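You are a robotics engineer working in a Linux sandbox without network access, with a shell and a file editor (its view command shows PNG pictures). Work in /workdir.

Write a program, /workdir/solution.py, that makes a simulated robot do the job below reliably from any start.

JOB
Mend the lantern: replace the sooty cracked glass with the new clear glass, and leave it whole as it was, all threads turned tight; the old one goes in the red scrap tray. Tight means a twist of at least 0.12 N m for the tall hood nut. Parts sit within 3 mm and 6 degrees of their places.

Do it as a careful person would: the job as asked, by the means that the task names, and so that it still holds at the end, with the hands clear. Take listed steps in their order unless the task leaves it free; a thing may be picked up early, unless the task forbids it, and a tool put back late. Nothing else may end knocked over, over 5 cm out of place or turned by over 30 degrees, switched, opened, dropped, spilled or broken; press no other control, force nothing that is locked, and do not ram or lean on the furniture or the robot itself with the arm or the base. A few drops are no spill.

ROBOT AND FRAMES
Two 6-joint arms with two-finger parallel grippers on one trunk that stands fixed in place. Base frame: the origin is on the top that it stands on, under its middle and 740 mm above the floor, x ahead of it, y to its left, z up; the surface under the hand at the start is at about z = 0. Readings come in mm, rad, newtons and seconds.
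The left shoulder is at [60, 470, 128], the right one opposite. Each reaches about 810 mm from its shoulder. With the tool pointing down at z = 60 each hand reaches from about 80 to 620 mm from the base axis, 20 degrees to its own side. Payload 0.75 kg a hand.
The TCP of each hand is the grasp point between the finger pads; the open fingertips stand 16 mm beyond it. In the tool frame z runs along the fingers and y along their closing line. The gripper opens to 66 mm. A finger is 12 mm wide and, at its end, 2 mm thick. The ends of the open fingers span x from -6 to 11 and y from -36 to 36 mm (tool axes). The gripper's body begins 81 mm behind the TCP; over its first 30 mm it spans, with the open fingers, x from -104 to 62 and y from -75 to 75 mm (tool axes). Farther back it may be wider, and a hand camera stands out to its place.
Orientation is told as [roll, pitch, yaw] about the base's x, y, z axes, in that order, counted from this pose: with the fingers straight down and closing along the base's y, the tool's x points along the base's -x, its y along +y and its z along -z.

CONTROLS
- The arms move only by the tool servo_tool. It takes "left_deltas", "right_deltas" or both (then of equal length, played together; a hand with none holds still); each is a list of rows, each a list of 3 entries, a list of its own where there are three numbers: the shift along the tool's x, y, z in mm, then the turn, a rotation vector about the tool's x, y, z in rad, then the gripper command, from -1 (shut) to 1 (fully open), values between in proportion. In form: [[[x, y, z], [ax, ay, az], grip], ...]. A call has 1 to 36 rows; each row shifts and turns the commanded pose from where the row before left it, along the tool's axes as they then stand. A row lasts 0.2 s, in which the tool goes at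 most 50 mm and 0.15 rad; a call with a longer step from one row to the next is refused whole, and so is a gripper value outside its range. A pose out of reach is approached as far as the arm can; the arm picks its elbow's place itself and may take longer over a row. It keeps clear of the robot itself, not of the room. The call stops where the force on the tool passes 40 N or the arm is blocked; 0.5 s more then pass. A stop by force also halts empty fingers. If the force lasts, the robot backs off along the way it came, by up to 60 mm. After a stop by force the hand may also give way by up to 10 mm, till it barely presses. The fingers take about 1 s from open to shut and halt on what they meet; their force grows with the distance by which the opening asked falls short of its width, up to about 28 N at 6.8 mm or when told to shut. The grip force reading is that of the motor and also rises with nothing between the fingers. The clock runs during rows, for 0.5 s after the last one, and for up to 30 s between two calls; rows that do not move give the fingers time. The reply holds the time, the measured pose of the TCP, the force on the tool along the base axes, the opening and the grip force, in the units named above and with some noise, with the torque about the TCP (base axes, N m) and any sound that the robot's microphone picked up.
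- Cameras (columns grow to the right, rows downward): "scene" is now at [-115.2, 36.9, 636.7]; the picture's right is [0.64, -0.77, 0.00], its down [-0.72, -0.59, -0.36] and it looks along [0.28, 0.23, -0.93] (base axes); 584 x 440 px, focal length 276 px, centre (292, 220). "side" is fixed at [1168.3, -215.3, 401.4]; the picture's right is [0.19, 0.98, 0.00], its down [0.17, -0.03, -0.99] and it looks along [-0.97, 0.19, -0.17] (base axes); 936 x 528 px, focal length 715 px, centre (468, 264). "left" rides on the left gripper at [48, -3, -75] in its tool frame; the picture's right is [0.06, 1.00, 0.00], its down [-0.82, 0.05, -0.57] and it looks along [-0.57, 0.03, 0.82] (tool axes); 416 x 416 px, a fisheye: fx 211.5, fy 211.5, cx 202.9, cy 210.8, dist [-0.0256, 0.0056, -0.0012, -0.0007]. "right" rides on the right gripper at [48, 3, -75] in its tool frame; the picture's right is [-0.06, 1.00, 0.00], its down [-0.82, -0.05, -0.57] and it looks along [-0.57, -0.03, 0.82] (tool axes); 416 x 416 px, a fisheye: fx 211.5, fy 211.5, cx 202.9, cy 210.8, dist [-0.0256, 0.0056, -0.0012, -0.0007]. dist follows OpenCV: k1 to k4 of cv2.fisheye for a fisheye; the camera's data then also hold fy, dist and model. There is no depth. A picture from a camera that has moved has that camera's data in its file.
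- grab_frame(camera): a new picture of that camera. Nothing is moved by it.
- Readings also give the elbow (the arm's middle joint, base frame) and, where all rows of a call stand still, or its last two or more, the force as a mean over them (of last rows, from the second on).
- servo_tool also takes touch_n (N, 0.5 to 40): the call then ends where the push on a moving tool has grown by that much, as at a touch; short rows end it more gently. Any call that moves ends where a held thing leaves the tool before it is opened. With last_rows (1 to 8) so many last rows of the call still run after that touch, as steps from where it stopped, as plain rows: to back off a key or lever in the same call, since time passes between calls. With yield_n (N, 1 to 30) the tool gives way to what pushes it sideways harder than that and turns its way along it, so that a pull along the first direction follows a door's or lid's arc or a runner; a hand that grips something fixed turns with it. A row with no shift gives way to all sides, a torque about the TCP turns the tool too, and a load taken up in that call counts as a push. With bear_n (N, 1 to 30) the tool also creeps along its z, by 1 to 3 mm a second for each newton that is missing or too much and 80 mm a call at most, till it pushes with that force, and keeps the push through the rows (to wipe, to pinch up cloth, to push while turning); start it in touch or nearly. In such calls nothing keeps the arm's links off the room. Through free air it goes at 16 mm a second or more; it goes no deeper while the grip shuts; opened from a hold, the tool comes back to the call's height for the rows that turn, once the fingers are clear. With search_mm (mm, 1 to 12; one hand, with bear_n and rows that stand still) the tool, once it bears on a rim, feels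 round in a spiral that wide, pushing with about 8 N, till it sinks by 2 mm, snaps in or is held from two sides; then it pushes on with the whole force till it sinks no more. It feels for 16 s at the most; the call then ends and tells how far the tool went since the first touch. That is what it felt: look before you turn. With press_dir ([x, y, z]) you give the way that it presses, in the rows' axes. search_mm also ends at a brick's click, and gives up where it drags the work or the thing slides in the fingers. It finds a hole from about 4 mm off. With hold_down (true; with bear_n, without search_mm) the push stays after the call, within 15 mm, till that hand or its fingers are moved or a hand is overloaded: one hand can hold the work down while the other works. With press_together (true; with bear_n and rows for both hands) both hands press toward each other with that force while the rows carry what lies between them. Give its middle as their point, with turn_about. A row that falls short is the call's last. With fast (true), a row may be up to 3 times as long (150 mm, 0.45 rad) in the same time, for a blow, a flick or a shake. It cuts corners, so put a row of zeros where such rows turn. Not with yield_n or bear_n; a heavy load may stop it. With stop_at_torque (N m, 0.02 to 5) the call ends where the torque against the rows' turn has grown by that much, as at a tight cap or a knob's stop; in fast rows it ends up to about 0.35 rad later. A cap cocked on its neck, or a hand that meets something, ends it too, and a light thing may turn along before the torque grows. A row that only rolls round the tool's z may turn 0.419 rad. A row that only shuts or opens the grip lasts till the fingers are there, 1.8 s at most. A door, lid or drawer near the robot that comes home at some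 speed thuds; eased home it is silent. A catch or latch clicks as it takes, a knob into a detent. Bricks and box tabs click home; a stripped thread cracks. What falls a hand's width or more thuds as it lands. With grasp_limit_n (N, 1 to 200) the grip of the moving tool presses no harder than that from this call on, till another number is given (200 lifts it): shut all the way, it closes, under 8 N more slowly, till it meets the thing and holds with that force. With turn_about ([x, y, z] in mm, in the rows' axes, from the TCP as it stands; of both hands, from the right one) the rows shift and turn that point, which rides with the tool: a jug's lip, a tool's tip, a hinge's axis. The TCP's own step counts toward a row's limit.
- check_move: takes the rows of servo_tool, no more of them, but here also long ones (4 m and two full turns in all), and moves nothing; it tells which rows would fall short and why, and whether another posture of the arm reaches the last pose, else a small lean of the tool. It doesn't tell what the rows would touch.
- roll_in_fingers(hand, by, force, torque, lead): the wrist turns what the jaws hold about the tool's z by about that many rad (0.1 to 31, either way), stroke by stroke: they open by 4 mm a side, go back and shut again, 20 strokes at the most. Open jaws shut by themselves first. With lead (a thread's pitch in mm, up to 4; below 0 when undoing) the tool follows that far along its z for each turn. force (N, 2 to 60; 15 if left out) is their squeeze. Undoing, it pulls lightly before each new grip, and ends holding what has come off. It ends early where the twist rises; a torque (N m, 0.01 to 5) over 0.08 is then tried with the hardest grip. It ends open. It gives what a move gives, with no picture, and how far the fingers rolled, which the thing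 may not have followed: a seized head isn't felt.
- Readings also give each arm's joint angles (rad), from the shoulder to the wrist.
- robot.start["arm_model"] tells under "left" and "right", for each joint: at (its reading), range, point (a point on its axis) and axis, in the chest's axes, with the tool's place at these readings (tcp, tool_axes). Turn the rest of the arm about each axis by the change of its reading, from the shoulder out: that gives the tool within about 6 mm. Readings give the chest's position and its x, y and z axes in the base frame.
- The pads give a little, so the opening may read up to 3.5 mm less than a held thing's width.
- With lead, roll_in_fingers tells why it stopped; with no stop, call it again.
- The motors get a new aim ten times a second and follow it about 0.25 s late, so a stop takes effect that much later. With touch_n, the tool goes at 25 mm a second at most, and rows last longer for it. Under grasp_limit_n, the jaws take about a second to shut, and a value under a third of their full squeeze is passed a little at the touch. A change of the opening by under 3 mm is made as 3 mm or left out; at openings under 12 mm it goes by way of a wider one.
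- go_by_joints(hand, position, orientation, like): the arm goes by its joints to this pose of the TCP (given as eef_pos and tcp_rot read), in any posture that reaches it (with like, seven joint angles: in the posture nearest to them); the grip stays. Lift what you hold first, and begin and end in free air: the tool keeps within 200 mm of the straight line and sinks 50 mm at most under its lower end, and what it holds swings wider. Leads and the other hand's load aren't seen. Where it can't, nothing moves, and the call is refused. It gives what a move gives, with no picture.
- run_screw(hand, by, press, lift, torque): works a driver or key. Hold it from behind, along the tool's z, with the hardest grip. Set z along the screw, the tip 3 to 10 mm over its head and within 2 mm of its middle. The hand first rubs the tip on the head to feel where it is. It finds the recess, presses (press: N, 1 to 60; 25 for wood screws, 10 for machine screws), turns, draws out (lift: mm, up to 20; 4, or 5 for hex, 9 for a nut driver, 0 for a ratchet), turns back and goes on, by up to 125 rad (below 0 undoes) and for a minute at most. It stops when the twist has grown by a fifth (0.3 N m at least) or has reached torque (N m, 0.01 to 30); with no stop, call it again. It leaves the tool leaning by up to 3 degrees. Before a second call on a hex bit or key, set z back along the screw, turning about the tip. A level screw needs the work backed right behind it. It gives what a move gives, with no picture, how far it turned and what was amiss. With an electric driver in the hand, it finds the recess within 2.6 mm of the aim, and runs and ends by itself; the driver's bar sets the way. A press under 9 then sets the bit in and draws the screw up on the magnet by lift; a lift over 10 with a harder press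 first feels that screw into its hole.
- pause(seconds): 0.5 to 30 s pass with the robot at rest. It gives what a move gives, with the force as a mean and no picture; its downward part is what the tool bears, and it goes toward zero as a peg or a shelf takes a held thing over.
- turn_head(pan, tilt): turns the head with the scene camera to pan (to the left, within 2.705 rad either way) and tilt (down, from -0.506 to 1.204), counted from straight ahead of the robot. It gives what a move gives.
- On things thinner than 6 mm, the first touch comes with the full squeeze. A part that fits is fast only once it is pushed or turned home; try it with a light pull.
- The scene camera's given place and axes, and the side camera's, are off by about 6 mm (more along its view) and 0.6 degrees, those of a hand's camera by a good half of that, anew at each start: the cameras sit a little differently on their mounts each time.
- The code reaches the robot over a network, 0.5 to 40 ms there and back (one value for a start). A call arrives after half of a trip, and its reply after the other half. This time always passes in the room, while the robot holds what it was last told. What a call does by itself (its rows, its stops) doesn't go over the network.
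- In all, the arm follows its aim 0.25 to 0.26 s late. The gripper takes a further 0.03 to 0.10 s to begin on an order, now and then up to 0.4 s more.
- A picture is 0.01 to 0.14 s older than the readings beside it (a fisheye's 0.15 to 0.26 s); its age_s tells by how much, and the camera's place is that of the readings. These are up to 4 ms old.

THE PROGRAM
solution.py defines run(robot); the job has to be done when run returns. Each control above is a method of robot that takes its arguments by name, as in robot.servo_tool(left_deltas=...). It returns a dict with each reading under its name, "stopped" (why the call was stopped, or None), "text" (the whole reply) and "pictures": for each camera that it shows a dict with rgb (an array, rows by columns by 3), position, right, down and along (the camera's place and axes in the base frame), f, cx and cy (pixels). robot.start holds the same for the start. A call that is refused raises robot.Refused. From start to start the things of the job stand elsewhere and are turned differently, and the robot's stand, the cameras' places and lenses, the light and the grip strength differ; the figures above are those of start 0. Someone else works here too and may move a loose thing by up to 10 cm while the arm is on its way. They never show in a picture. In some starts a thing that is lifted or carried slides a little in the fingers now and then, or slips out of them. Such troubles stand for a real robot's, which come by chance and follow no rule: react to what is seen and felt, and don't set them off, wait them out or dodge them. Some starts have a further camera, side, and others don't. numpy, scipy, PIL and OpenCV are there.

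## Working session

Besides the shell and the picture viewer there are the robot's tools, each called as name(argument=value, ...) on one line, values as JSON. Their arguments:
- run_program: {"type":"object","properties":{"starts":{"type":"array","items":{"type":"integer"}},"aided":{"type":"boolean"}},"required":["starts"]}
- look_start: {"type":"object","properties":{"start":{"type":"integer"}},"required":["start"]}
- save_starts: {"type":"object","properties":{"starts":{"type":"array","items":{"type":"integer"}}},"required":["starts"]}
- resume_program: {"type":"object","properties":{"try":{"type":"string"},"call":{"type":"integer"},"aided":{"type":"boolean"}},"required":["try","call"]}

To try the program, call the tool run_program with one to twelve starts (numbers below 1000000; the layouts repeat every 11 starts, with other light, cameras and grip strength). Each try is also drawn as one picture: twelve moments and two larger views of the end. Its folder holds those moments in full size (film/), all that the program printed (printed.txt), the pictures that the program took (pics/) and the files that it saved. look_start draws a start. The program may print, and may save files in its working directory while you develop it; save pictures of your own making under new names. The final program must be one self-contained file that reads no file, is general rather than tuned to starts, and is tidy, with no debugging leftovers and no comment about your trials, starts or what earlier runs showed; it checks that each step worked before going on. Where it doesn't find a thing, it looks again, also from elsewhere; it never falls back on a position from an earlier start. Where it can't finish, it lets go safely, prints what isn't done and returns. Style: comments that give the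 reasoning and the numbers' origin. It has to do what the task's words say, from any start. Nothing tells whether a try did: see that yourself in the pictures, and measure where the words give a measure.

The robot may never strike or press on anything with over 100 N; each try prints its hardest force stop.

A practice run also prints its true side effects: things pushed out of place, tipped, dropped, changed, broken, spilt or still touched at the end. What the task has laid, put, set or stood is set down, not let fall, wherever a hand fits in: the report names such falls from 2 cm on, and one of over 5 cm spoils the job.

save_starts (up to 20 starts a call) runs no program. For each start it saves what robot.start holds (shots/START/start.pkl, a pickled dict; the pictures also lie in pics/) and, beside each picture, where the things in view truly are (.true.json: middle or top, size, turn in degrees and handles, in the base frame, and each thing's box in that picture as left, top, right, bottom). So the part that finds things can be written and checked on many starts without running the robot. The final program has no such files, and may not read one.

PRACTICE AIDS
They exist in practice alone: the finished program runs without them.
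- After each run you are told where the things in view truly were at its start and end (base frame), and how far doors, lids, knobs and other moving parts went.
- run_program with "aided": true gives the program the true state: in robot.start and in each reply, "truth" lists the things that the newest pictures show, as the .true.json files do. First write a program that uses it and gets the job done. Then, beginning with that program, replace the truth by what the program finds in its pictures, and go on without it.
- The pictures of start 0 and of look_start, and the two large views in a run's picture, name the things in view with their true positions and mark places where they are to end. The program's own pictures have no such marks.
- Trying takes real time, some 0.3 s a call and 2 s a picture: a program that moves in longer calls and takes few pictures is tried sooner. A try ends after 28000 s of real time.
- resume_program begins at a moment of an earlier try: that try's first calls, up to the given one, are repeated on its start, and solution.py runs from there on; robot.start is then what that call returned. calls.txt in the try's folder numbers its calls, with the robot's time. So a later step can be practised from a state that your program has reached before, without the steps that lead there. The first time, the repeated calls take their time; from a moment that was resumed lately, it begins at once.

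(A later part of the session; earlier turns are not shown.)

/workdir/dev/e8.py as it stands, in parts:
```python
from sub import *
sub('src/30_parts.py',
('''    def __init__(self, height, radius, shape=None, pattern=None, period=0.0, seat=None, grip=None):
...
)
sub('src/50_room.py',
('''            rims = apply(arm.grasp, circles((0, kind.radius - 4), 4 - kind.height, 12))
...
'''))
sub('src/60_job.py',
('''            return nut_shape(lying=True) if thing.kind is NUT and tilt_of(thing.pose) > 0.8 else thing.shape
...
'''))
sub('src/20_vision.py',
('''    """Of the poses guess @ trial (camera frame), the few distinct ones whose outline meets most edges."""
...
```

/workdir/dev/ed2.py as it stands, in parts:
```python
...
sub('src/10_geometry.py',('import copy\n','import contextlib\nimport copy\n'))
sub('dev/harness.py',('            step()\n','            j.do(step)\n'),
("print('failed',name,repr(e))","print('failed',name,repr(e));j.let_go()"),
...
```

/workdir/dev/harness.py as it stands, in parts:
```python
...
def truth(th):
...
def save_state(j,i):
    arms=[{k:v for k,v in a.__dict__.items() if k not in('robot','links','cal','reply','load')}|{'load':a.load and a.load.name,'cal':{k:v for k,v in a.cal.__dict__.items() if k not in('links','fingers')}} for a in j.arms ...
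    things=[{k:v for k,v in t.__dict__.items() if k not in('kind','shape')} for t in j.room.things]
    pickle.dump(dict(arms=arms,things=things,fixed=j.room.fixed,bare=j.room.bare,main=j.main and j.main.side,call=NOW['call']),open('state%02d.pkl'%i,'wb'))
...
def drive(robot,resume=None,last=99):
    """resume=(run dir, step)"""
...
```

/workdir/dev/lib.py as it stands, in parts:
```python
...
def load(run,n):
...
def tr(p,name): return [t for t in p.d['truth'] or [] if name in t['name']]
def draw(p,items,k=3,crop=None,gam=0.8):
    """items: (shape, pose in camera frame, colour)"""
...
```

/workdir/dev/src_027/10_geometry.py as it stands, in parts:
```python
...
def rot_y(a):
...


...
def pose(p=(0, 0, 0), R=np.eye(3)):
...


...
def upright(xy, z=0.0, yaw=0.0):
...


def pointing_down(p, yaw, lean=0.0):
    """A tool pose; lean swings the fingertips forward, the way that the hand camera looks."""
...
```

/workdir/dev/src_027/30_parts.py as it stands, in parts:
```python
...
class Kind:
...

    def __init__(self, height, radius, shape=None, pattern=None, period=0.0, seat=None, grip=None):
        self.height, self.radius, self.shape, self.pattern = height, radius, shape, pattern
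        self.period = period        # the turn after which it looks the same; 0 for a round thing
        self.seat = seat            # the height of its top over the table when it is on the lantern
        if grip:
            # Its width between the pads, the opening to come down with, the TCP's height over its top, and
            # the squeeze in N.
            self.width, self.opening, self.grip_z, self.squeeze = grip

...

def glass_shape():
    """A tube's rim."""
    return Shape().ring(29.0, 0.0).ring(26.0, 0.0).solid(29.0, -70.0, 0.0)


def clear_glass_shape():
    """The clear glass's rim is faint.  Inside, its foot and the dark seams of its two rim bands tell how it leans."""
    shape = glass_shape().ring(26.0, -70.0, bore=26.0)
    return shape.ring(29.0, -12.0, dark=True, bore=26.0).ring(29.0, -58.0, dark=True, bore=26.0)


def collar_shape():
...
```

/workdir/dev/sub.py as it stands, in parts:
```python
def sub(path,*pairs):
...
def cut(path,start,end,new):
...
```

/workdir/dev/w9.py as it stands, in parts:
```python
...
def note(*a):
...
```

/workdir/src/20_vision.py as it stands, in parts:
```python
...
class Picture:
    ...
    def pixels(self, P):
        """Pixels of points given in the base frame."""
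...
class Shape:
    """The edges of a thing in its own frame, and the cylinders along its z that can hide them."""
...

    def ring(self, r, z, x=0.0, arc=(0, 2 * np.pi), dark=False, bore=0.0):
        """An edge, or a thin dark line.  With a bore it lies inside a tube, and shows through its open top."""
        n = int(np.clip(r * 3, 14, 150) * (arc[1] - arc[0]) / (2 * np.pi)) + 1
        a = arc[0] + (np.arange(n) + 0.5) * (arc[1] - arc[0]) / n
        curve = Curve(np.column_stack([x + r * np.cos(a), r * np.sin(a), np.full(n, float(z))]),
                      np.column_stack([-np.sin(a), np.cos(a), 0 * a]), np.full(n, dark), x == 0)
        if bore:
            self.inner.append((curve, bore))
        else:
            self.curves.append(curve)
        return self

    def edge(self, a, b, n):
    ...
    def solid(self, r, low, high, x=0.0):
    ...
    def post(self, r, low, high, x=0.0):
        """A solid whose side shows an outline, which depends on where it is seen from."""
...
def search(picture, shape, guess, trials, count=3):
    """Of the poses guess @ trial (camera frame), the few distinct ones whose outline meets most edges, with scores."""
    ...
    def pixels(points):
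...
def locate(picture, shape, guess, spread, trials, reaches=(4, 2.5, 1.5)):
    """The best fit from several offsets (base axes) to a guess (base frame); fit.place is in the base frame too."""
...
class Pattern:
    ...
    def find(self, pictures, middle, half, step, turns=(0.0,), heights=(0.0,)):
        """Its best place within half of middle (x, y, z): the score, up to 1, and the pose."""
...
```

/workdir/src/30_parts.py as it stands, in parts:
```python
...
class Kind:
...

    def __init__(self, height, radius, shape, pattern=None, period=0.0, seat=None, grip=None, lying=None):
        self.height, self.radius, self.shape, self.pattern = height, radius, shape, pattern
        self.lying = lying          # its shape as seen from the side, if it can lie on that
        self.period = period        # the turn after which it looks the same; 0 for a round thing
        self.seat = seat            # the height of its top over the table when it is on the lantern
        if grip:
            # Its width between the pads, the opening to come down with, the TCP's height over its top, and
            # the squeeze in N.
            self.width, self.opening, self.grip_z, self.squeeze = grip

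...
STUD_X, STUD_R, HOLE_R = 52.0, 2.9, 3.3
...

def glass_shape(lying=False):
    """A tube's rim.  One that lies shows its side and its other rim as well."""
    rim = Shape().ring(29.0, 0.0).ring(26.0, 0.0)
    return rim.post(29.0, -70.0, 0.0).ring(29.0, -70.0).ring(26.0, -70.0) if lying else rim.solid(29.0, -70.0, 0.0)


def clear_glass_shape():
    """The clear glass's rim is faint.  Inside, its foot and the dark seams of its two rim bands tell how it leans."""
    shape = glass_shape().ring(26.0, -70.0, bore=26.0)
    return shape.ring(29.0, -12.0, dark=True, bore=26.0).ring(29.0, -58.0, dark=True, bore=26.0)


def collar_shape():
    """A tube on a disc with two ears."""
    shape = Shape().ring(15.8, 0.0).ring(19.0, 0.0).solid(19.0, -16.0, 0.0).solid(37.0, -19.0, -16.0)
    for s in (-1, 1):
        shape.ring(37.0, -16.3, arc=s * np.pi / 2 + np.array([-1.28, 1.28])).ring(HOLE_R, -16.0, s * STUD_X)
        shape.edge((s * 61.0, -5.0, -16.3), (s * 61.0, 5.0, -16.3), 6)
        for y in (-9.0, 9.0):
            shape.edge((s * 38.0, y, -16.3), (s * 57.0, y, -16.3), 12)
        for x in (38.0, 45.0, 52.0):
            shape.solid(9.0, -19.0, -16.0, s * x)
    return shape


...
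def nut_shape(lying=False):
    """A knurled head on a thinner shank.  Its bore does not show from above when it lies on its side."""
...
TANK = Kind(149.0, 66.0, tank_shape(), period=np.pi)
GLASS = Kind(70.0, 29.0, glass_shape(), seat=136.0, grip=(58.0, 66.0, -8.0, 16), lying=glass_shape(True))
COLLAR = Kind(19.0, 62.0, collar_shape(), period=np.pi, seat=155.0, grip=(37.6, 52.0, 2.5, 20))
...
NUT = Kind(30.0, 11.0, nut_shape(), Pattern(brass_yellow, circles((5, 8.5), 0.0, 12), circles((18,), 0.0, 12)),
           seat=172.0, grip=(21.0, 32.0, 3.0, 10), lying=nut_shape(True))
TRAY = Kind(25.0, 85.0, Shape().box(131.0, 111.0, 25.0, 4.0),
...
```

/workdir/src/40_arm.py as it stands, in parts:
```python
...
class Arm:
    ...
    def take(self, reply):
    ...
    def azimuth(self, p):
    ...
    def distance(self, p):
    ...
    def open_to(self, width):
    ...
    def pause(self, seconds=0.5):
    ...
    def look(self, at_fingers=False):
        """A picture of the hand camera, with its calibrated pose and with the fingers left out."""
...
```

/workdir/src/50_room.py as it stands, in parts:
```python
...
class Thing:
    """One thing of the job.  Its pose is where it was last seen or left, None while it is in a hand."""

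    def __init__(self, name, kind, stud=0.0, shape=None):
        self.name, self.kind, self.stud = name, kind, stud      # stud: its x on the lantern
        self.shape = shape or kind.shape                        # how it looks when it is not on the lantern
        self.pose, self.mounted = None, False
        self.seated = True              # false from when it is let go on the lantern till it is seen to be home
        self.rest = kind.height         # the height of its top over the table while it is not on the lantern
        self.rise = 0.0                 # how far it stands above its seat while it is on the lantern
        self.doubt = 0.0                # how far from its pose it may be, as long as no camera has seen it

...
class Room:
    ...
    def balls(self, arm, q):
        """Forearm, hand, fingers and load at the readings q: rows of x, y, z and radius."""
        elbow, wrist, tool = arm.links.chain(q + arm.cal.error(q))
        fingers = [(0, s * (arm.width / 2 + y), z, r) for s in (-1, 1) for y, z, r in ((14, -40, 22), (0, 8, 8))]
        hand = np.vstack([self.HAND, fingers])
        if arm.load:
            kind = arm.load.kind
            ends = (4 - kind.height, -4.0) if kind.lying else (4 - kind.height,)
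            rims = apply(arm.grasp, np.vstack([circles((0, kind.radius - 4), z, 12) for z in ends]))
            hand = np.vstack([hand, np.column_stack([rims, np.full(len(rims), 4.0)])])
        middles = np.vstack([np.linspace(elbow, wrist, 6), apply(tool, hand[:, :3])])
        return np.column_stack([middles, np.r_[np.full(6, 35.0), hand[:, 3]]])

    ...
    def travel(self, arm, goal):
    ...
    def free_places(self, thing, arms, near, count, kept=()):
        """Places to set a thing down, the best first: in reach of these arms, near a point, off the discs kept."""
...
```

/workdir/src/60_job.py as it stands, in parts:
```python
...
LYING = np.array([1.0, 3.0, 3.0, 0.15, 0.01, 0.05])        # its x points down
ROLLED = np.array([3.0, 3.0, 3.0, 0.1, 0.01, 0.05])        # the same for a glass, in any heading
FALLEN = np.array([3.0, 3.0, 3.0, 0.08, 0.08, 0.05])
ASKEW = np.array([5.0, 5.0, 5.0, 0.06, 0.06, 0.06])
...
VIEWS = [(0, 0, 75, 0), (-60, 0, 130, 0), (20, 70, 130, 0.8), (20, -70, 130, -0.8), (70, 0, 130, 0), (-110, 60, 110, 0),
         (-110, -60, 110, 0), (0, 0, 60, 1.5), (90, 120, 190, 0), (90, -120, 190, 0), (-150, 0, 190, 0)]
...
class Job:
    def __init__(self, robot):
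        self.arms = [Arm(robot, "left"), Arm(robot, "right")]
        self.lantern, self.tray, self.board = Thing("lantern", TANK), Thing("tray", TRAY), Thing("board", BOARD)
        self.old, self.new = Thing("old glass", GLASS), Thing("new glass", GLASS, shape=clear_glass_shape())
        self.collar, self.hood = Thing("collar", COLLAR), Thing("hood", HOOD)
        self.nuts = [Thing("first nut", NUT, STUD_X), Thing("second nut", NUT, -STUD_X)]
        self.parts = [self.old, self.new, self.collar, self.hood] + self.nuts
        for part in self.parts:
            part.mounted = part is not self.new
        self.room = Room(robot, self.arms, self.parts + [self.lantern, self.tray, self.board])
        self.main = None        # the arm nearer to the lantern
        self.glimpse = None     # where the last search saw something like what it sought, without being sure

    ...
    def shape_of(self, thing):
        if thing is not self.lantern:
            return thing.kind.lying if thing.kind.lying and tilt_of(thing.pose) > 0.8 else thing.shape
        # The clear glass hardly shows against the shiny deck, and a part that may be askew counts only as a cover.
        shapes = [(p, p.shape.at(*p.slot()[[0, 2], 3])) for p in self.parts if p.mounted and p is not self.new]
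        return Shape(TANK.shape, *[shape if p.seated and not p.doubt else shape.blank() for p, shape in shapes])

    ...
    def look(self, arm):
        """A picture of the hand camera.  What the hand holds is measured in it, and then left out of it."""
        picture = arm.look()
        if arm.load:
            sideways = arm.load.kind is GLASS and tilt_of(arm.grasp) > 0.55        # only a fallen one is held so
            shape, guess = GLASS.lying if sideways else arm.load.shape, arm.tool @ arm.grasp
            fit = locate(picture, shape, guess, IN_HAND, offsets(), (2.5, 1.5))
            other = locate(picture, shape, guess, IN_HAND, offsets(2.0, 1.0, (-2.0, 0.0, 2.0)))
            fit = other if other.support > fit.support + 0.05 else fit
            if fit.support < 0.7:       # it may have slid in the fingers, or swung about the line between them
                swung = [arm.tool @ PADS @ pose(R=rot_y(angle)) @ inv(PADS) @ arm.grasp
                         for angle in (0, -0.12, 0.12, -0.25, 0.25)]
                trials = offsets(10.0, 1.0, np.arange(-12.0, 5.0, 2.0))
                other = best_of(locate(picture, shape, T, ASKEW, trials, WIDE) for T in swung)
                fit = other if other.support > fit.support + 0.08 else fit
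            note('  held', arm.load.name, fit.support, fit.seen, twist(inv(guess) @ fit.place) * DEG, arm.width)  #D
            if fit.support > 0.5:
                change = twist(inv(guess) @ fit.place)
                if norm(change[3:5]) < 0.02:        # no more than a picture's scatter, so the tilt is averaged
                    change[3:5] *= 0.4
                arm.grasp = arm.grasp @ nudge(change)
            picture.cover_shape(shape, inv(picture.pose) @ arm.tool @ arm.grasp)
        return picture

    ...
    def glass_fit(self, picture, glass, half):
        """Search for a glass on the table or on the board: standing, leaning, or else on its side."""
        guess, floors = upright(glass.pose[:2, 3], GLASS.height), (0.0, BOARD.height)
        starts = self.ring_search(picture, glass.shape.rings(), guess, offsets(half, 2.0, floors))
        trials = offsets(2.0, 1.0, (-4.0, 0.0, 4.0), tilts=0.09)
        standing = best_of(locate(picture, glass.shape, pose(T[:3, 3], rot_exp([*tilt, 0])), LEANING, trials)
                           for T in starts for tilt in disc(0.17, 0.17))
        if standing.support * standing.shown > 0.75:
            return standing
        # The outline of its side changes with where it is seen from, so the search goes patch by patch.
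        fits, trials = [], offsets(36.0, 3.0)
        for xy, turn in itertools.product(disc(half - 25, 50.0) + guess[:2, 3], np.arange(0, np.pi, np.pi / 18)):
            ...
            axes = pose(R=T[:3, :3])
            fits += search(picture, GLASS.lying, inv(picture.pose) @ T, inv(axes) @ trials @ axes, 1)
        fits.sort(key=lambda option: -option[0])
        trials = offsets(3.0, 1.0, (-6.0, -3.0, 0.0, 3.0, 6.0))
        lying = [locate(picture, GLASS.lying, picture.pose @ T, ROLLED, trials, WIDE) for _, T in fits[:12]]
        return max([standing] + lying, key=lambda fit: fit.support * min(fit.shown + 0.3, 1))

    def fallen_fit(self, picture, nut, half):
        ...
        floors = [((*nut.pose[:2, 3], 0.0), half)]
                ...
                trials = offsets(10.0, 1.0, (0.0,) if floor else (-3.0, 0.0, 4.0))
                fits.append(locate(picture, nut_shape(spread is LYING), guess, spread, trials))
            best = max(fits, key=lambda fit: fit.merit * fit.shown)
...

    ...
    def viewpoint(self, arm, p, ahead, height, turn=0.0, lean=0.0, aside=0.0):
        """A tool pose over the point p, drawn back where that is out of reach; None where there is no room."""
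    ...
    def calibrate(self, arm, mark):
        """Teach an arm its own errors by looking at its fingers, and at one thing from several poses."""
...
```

View /workdir/dev/m.png

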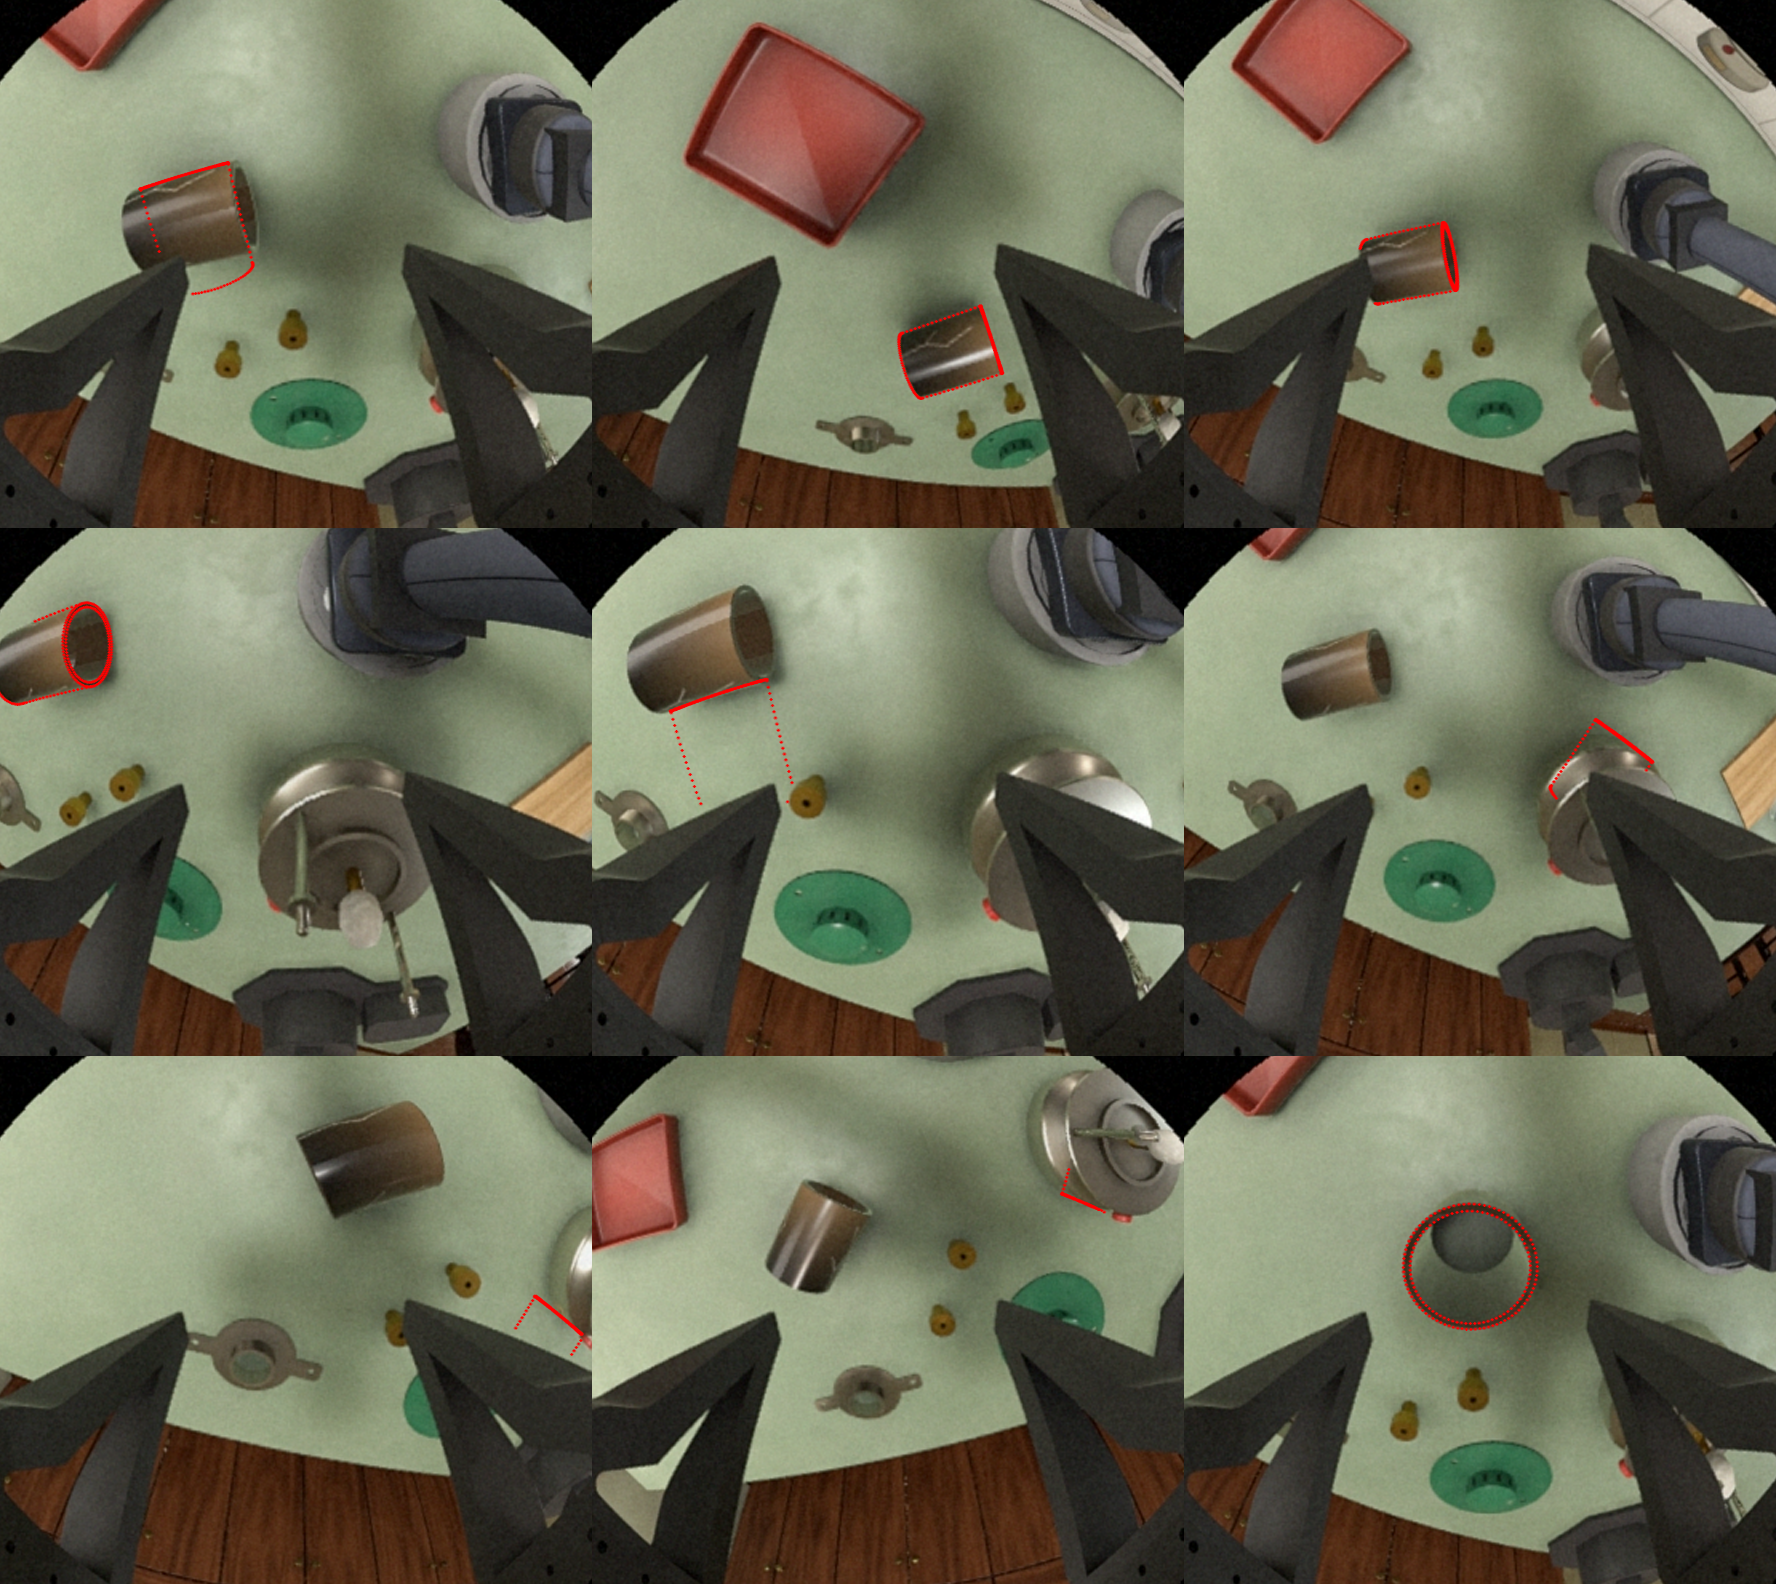

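```bash
cd /workdir/dev; cat > e9.py <<'EOF'
from sub import *
sub('src/20_vision.py',
('''    def ring(self, r, z, x=0.0, arc=(0, 2 * np.pi), dark=False, bore=0.0):''','''    def ring(self, r, z, x=0.0, arc=(0, 2 * np.pi), dark=False, bore=0.0, most=150):'''),
('''np.clip(r * 3, 14, 150)''','''np.clip(r * 3, 14, most)'''))
cut('src/30_parts.py','def glass_shape(lying','def clear_glass_shape',
'''def glass_shape():
    """A tube's rim."""
    return Shape().ring(29.0, 0.0).ring(26.0, 0.0).solid(29.0, -70.0, 0.0)


def lying_glass_shape():
    """The tube's outline.  Its ends have few points, since one that is seen edge on fits any straight edge."""
    return Shape().post(29.0, -70.0, 0.0).ring(29.0, 0.0, most=28).ring(29.0, -70.0, most=28)


''')
sub('src/30_parts.py',('lying=glass_shape(True)','lying=lying_glass_shape()'))
EOF
python3 e9.py; python3 x2.py 027_68:6:{61,62,63,64,66,67,68,69,58}:old
cat > r5.py <<'EOF'
def run(robot):
    j=drive(robot,last=1)
    try:
        th=j.new
        arm=min(j.arms,key=lambda a:a.distance(th.pose[:3,3]))
        if not arm.calibrated: j.calibrate(arm,j.board)
        j.find(arm,th)
        p=j.room.free_places(j.hood,[arm],th.pose[:3,3],1)[0]
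        assert j.take(arm,th,p)
        k=int(robot.start['left_eef_pos'][0]*10)
        T=pointing_down([*p,130],arm.azimuth(p)+[0.3,1.5,-0.9,2.4][k%4],0.0)@pose(R=rot_y(0.8))
        j.room.travel(arm,T)
        save_state(j,20)
        arm.load=None;arm.open_to(66);arm.pause(2.0);arm.load=th
        save_state(j,21)
        th.pose=upright(p,70);arm.load=None
        for ahead,aside,height,turn in VIEWS[:8]:
            T=j.viewpoint(arm,th.pose[:3,3],ahead,height+15,turn,aside=aside)
            if T is not None: j.room.travel(arm,T);j.look(arm);note('view',truth(th))
        save_state(j,22)
    except Exception as e:
        note(traceback.format_exc());print('failed',repr(e))
EOF
cd ..; dev/build.sh dev/r5.py
```

```text
61 0.88 seen 69 shown 0.85 [217.01   1.88  30.46] [ 1.   -0.05  0.  ] 14.5s []
62 0.99 seen 68 shown 1.00 [213.31   0.58  33.35] [ 1.   -0.05 -0.01] 13.7s []
63 0.86 seen 73 shown 0.89 [216.66   3.61  27.63] [ 1.   -0.07  0.02] 14.3s []
64 0.84 seen 67 shown 0.83 [216.86   2.21  32.79] [ 1.   -0.06 -0.01] 12.2s []
66 0.55 seen 55 shown 0.68 [174.59 303.31  34.87] [-0.72  0.7  -0.  ] 12.8s []
67 0.50 seen 167 shown 1.00 [202.36 247.01  54.59] [0.41 0.42 0.81] 14.1s []
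68 0.64 seen 56 shown 0.68 [ 53.27 155.36  28.77] [-0.47  0.88  0.  ] 13.6s []
69 0.62 seen 34 shown 0.52 [ 54.08 151.49  28.14] [0.82 0.58 0.  ] 14.7s []
58 0.91 seen 167 shown 1.00 [152.63   5.45  39.38] [ 0. -0.  1.] 8.6s []
```

run_program(starts=[67,69,70,72], aided=true)

```text
start 67: the program ran to its end; ended at 137 s after 72 calls; force stops 0; side effects: none; picture: runs/028_start67/film.png
truly, at the start (base frame, mm): lantern tank middle [166.0, 2.0, 75.0], turned 146.0 degrees; new clear glass middle [67.0, 299.0, 43.0], turned -156.0 degrees; green hood middle [165.0, 1.0, 154.0], turned 146.0 degrees; tall hood nut middle [208.0, -28.0, 157.0], turned 146.0 degrees; tall hood nut middle [122.0, 30.0, 157.0], turned 146.0 degrees; sooty cracked glass middle [165.0, 1.0, 101.0], turned 146.0 degrees; scrap top [29.0, -267.0, 4.0], turned 56.0 degrees; red scrap tray middle [29.0, -267.0, 13.0], turned 56.0 degrees; spare glass board middle [120.0, 285.0, 4.0], turned 107.0 degrees
truly, at the end (base frame, mm): lantern tank middle [166.0, 2.0, 75.0], turned 146.0 degrees; new clear glass middle [374.0, 446.0, 29.0], turned -78.0 degrees; green hood middle [165.0, 1.0, 154.0], turned 146.0 degrees; tall hood nut middle [208.0, -28.0, 157.0], turned 146.0 degrees; tall hood nut middle [122.0, 30.0, 157.0], turned 146.0 degrees; sooty cracked glass middle [165.0, 1.0, 101.0], turned 146.0 degrees; scrap top [29.0, -267.0, 4.0], turned 56.0 degrees; spare glass board middle [120.0, 285.0, 4.0], turned 107.0 degrees

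start 69: the program ran to its end; ended at 133 s after 73 calls; force stops 0; side effects: none; picture: runs/028_start69/film.png
truly, at the start (base frame, mm): lantern tank middle [68.0, 150.0, 75.0], turned 117.0 degrees; new clear glass middle [-241.0, 177.0, 43.0], turned 59.0 degrees; green hood middle [66.0, 149.0, 154.0], turned 117.0 degrees; tall hood nut middle [90.0, 103.0, 157.0], turned 117.0 degrees; tall hood nut middle [42.0, 195.0, 157.0], turned 117.0 degrees; sooty cracked glass middle [66.0, 149.0, 101.0], turned 117.0 degrees; scrap top [239.0, -240.0, 4.0], turned 116.0 degrees; red scrap tray middle [239.0, -240.0, 13.0], turned 116.0 degrees
truly, at the end (base frame, mm): lantern tank middle [68.0, 150.0, 75.0], turned 117.0 degrees; new clear glass middle [-345.0, 258.0, 29.0], turned -106.0 degrees; green hood middle [66.0, 149.0, 154.0], turned 117.0 degrees; tall hood nut middle [90.0, 103.0, 157.0], turned 117.0 degrees; tall hood nut middle [42.0, 195.0, 157.0], turned 117.0 degrees; sooty cracked glass middle [66.0, 149.0, 101.0], turned 117.0 degrees; scrap top [239.0, -240.0, 4.0], turned 116.0 degrees; spare glass board middle [-220.0, 176.0, 4.0], turned 135.0 degrees; folded white t-shirt middle [-209.0, 417.0, -166.0], turned 136.0 degrees; red scrap tray middle [239.0, -240.0, 13.0], turned 116.0 degrees; folded blue t-shirt middle [-206.0, 416.0, -187.0], turned 134.0 degrees; shirt board middle [-205.0, 417.0, -201.0], turned 135.0 degrees; lantern leaflet middle [-187.0, -132.0, 133.0], turned 142.0 degrees

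start 70: the program ran to its end; ended at 168 s after 91 calls; force stops 0; side effects: none; picture: runs/028_start70/film.png
truly, at the start (base frame, mm): lantern tank middle [176.0, -112.0, 75.0], turned 148.0 degrees; new clear glass middle [-102.0, 187.0, 43.0], turned 166.0 degrees; green hood middle [175.0, -113.0, 154.0], turned 148.0 degrees; tall hood nut middle [219.0, -140.0, 157.0], turned 148.0 degrees; tall hood nut middle [131.0, -86.0, 157.0], turned 148.0 degrees; sooty cracked glass middle [175.0, -113.0, 101.0], turned 148.0 degrees; scrap top [294.0, -244.0, 4.0], turned 130.0 degrees; red scrap tray middle [294.0, -244.0, 13.0], turned 130.0 degrees
truly, at the end (base frame, mm): lantern tank middle [176.0, -112.0, 75.0], turned 148.0 degrees; new clear glass middle [-324.0, 221.0, 29.0], turned 71.0 degrees; green hood middle [175.0, -113.0, 154.0], turned 148.0 degrees; tall hood nut middle [219.0, -140.0, 157.0], turned 148.0 degrees; tall hood nut middle [131.0, -86.0, 157.0], turned 148.0 degrees; sooty cracked glass middle [175.0, -113.0, 101.0], turned 148.0 degrees; scrap top [294.0, -244.0, 4.0], turned 130.0 degrees; spare glass board middle [-88.0, 152.0, 4.0], turned 146.0 degrees; red scrap tray middle [294.0, -244.0, 13.0], turned 130.0 degrees; lantern leaflet middle [-139.0, -172.0, 133.0], turned 135.0 degrees

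start 72: the program ran to its end; ended at 125 s after 70 calls; force stops 0; side effects: none; picture: runs/028_start72/film.png
truly, at the start (base frame, mm): lantern tank middle [55.0, -135.0, 75.0], turned -87.0 degrees; new clear glass middle [58.0, -331.0, 43.0], turned 44.0 degrees; green hood middle [56.0, -135.0, 154.0], turned -87.0 degrees; tall hood nut middle [53.0, -83.0, 157.0], turned -87.0 degrees; tall hood nut middle [59.0, -187.0, 157.0], turned -87.0 degrees; sooty cracked glass middle [56.0, -135.0, 101.0], turned -87.0 degrees; scrap top [90.0, 280.0, 4.0], turned -65.0 degrees; red scrap tray middle [90.0, 280.0, 13.0], turned -65.0 degrees; spare glass board middle [57.0, -289.0, 4.0], turned -95.0 degrees
truly, at the end (base frame, mm): lantern tank middle [55.0, -135.0, 75.0], turned -87.0 degrees; new clear glass middle [-181.0, -238.0, 29.0], turned -2.0 degrees; green hood middle [56.0, -135.0, 154.0], turned -87.0 degrees; tall hood nut middle [53.0, -83.0, 157.0], turned -87.0 degrees; tall hood nut middle [59.0, -187.0, 157.0], turned -87.0 degrees; sooty cracked glass middle [56.0, -135.0, 101.0], turned -87.0 degrees; scrap top [90.0, 280.0, 4.0], turned -65.0 degrees; spare glass board middle [57.0, -289.0, 4.0], turned -95.0 degrees; red scrap tray middle [90.0, 280.0, 13.0], turned -65.0 degrees
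```

```bash
cd /workdir/dev; for s in 67 69 70 72; do grep "view" ../runs/028_start$s/log.txt | cut -c1-60 | tr '\n' ' '; echo; done; cat > v3.py <<'EOF'
from lib import *
import sys
ims=[]
for a in sys.argv[1:]:
    run,n=a.split(':');p=load(run,int(n))
    t=tr(p,'new clear')
    c=p.pixels(np.array(t[0]['centre'],float)) if t else np.array([208,208])
    c=np.clip(c,90,326).astype(int)
    ims.append(draw(p,[],k=2.5,crop=[c[0]-90,c[1]-90,c[0]+90,c[1]+90],gam=1.0))
while len(ims)%4: ims.append(0*ims[0])
Image.fromarray(np.vstack([np.hstack(ims[i:i+4]) for i in range(0,len(ims),4)])).save('m.png')
EOF
python3 v3.py 028_67:{10,11,12,14} 028_69:{10,11,12,14} 028_70:{16,17,18,20} 028_72:{10,11,12,14}
```

```text
[51 102s p10] view T(374,446,66 y-78 t90) [54 105s p11] view T(374,446,66 y-78 t90) [57 110s p12] view T(374,446,66 y-78 t90) [60 117s p13] view T(374,446,66 y-78 t90) [63 122s p14] view T(374,446,66 y-78 t90) [66 125s p15] view T(374,446,66 y-78 t90) [69 129s p16] view T(374,446,66 y-78 t90) [72 137s p17] view T(374,446,66 y-78 t90) 
[52 105s p10] view T(-345,258,64 y-106 t90) [55 108s p11] view T(-345,258,64 y-106 t90) [58 112s p12] view T(-345,258,64 y-106 t90) [61 117s p13] view T(-345,258,64 y-106 t90) [64 120s p14] view T(-345,258,64 y-106 t90) [67 125s p15] view T(-345,258,64 y-106 t90) [70 128s p16] view T(-345,258,64 y-106 t90) [73 133s p17] view T(-345,258,64 y-106 t90) 
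[70 140s p16] view T(-324,221,66 y71 t90) [73 143s p17] view T(-324,221,66 y71 t90) [76 146s p18] view T(-324,221,66 y71 t90) [79 152s p19] view T(-324,221,66 y71 t90) [82 155s p20] view T(-324,221,66 y71 t90) [85 160s p21] view T(-324,221,66 y71 t90) [88 163s p22] view T(-324,221,66 y71 t90) [91 168s p23] view T(-324,221,66 y71 t90) 
[49 92s p10] view T(-181,-238,65 y-2 t90) [52 95s p11] view T(-181,-238,65 y-2 t90) [55 100s p12] view T(-181,-238,65 y-2 t90) [58 108s p13] view T(-181,-238,65 y-2 t90) [61 112s p14] view T(-181,-238,65 y-2 t90) [64 116s p15] view T(-181,-238,65 y-2 t90) [67 120s p16] view T(-181,-238,65 y-2 t90) [70 124s p17] view T(-181,-238,65 y-2 t90) 
```

View /workdir/dev/m.png

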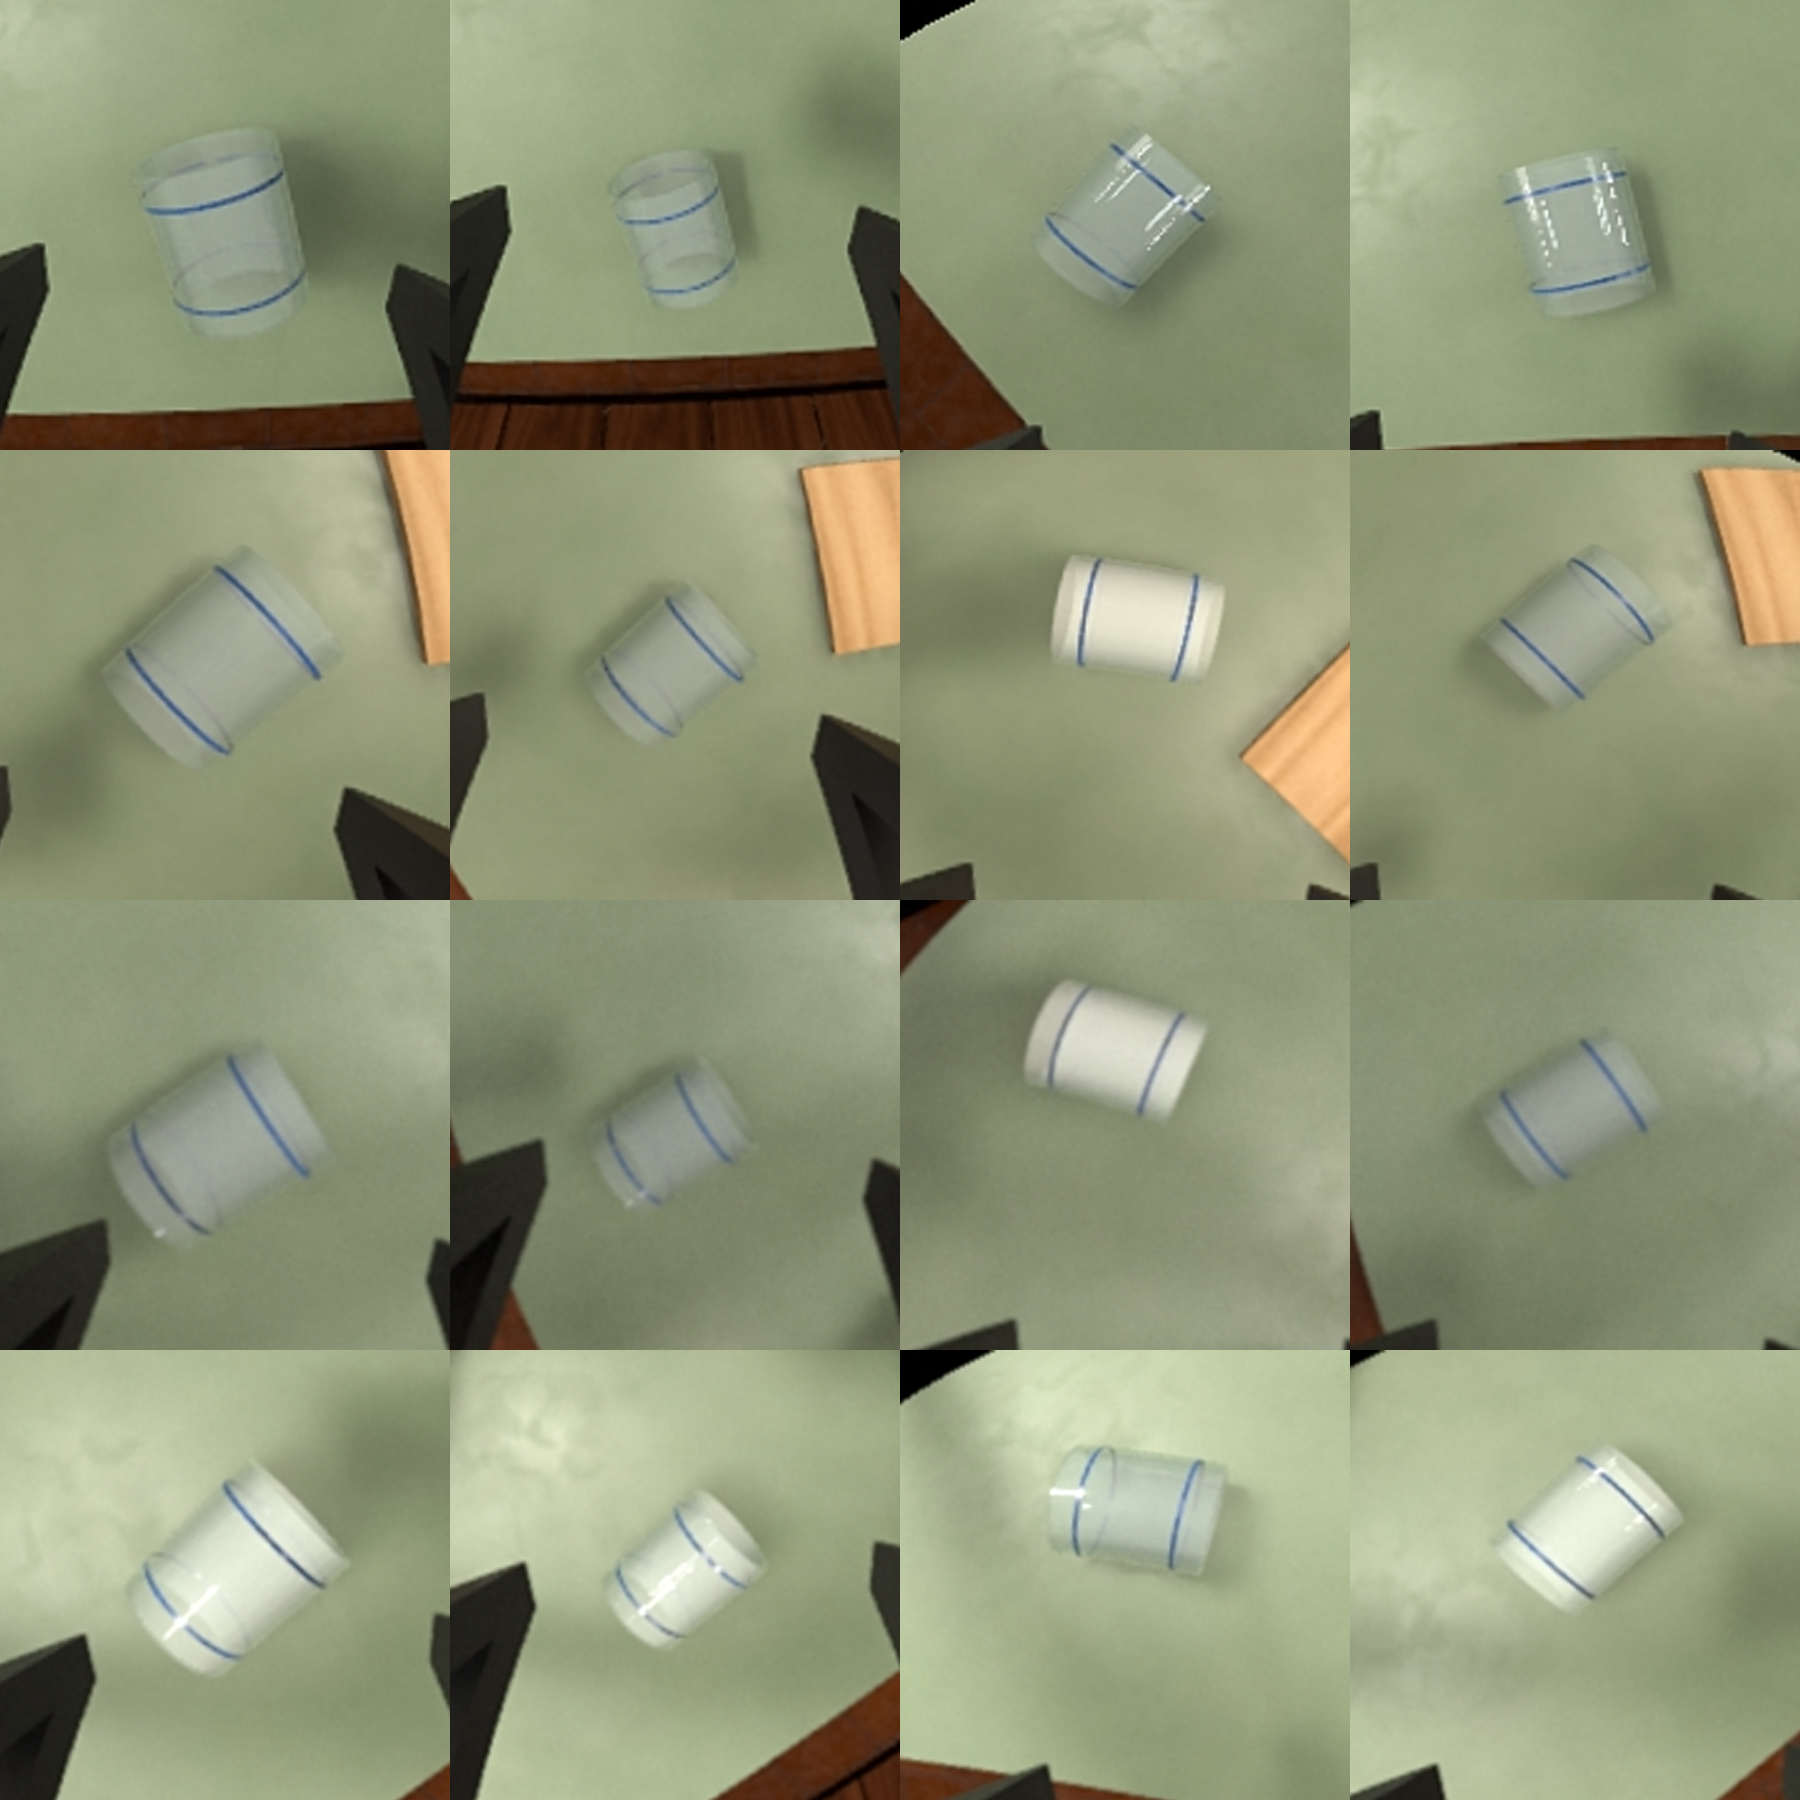

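```bash
cd /workdir/dev; cat > e10.py <<'EOF'
from sub import *
cut('src/30_parts.py','def glass_shape()','def collar_shape',
'''def glass_shape(lying=False):
    """A tube's rim, or its outline.  That has few points on the ends, since one seen edge on fits any straight edge."""
    if lying:
        return Shape().post(29.0, -70.0, 0.0).ring(29.0, 0.0, most=28).ring(29.0, -70.0, most=28)
    return Shape().ring(29.0, 0.0).ring(26.0, 0.0).solid(29.0, -70.0, 0.0)


def clear_glass_shape(lying=False):
    """The clear glass's edges are faint.  Its two blue lines, and its foot as seen from inside, tell how it leans."""
    shape = glass_shape(lying)
    for z in (-12.0, -58.0):
        shape.ring(29.0, z, dark=True, bore=0.0 if lying else 26.0)
    return shape if lying else shape.ring(26.0, -70.0, bore=26.0)


''')
sub('src/30_parts.py',
(', lying=lying_glass_shape())',')'),(', lying=nut_shape(True))',')'),
(', grip=None, lying=None):',', grip=None):'),
('''        self.lying = lying          # its shape as seen from the side, if it can lie on that
''',''))
sub('src/50_room.py',
('''    def __init__(self, name, kind, stud=0.0, shape=None):''','''    def __init__(self, name, kind, shapes=None, stud=0.0):'''),
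('''        self.shape = shape or kind.shape                        # how it looks when it is not on the lantern
''','''        # How it looks when it is not on the lantern: standing, and on its side if it can lie on that.
        self.shape, self.lying = (shapes(), shapes(lying=True)) if shapes else (kind.shape, None)
'''),
('''if kind.lying else''','''if arm.load.lying else'''))
sub('src/60_job.py',
('''        self.old, self.new = Thing("old glass", GLASS), Thing("new glass", GLASS, shape=clear_glass_shape())''',
 '''        self.old, self.new = Thing("old glass", GLASS, glass_shape), Thing("new glass", GLASS, clear_glass_shape)'''),
('''Thing("first nut", NUT, STUD_X), Thing("second nut", NUT, -STUD_X)''','''Thing("first nut", NUT, nut_shape, STUD_X), Thing("second nut", NUT, nut_shape, -STUD_X)'''),
('''return thing.kind.lying if thing.kind.lying and tilt_of''','''return thing.lying if thing.lying and tilt_of'''),
('''GLASS.lying if sideways''','''arm.load.lying if sideways'''),
('''search(picture, GLASS.lying,''','''search(picture, glass.lying,'''),
('''locate(picture, GLASS.lying,''','''locate(picture, glass.lying,'''),
('''nut_shape(spread is LYING)''','''nut.lying if spread is LYING else nut.shape'''),
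('''ROLLED = np.array([3.0, 3.0, 3.0, 0.1, 0.01, 0.05])        # the same for a glass, in any heading
''',''),
('''picture.pose @ T, ROLLED,''','''picture.pose @ T, LYING,'''),
)
sub('dev/harness.py',("not in('kind','shape')","not in('kind','shape','lying')"))
sub('dev/x2.py',('GLASS.lying','th.lying'))
EOF
python3 e10.py; (python3 x2.py 028_67:22:{10,11,12,13,14,15}:new 028_69:22:{10,11,12,13,14,15}:new > o1.txt &  python3 x2.py 028_70:22:{16,17,18,19,20,21}:new 028_72:22:{10,11,12,13,14,15}:new >o2.txt; wait); cat o1.txt o2.txt
```

```text
10 0.67 seen 165 shown 1.00 [376.05 445.32  25.92] [ 0.98  0.22 -0.02] 24.0s [([374.0, 446.0, 29.0], 90)]
11 0.70 seen 169 shown 1.00 [376.11 445.32  26.05] [ 0.98  0.22 -0.02] 22.6s [([374.0, 446.0, 29.0], 90)]
12 0.74 seen 154 shown 1.00 [375.47 445.15  22.4 ] [0.98 0.22 0.01] 26.3s [([374.0, 446.0, 29.0], 90)]
13 0.79 seen 167 shown 1.00 [375.42 445.93  25.5 ] [ 0.98  0.22 -0.02] 26.5s [([374.0, 446.0, 29.0], 90)]
14 0.73 seen 154 shown 1.00 [375.3  446.59  21.44] [0.98 0.22 0.01] 22.2s [([374.0, 446.0, 29.0], 90)]
15 0.98 seen 167 shown 1.00 [376.6  495.76  60.93] [ 0.65 -0.    0.76] 12.1s [([374.0, 446.0, 29.0], 90)]
10 0.68 seen 152 shown 1.00 [-340.24  262.28   21.49] [-0.96  0.29  0.01] 27.0s [([-345.0, 258.0, 29.0], 90)]
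11 0.74 seen 169 shown 1.00 [-341.22  262.64   23.22] [-0.96  0.29 -0.02] 26.3s [([-345.0, 258.0, 29.0], 90)]
12 0.63 seen 154 shown 1.00 [-338.82  266.86   21.14] [-0.96  0.29  0.02] 21.3s [([-345.0, 258.0, 29.0], 90)]
13 0.72 seen 169 shown 1.00 [-339.81  261.25   21.02] [-0.96  0.29  0.02] 25.7s [([-345.0, 258.0, 29.0], 90)]
14 0.76 seen 156 shown 1.00 [-339.59  261.41   19.86] [-0.96  0.29  0.  ] 25.0s [([-345.0, 258.0, 29.0], 90)]
15 0.66 seen 123 shown 0.73 [-341.48  263.99   25.41] [-0.95  0.3  -0.01] 24.6s [([-345.0, 258.0, 29.0], 90)]
16 0.59 seen 167 shown 1.00 [-331.2   218.37   24.33] [-0.94  0.33 -0.02] 24.1s [([-324.0, 221.0, 29.0], 90)]
17 0.60 seen 169 shown 1.00 [-331.07  217.48   24.69] [-0.95  0.32 -0.03] 24.3s [([-324.0, 221.0, 29.0], 90)]
18 0.73 seen 169 shown 1.00 [-329.59  219.88   25.34] [-0.94  0.33 -0.02] 24.5s [([-324.0, 221.0, 29.0], 90)]
19 0.64 seen 154 shown 1.00 [-328.92  218.47   21.24] [-0.95  0.33 -0.  ] 22.3s [([-324.0, 221.0, 29.0], 90)]
20 0.57 seen 156 shown 1.00 [-329.45  219.23   20.87] [-0.95  0.33  0.  ] 26.0s [([-324.0, 221.0, 29.0], 90)]
21 0.42 seen 126 shown 0.60 [-279.49  228.27   32.58] [-0.24  0.05  0.97] 20.3s [([-324.0, 221.0, 29.0], 90)]
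10 0.77 seen 167 shown 1.00 [-181.49 -242.05   23.82] [ 0.02  1.   -0.03] 22.4s [([-181.0, -238.0, 29.0], 90)]
11 0.82 seen 169 shown 1.00 [-182.11 -242.4    23.39] [ 0.01  1.   -0.03] 25.5s [([-181.0, -238.0, 29.0], 90)]
12 0.76 seen 169 shown 1.00 [-180.42 -242.53   21.24] [ 0.03  1.   -0.02] 25.2s [([-181.0, -238.0, 29.0], 90)]
13 0.69 seen 154 shown 1.00 [-183.1  -243.18   19.09] [0.02 1.   0.  ] 24.0s [([-181.0, -238.0, 29.0], 90)]
14 0.69 seen 154 shown 1.00 [-181.11 -243.02   19.21] [0.02 1.   0.01] 30.8s [([-181.0, -238.0, 29.0], 90)]
15 0.73 seen 78 shown 0.46 [-181.15 -241.96   25.29] [ 0.02  1.   -0.01] 23.3s [([-181.0, -238.0, 29.0], 90)]
```

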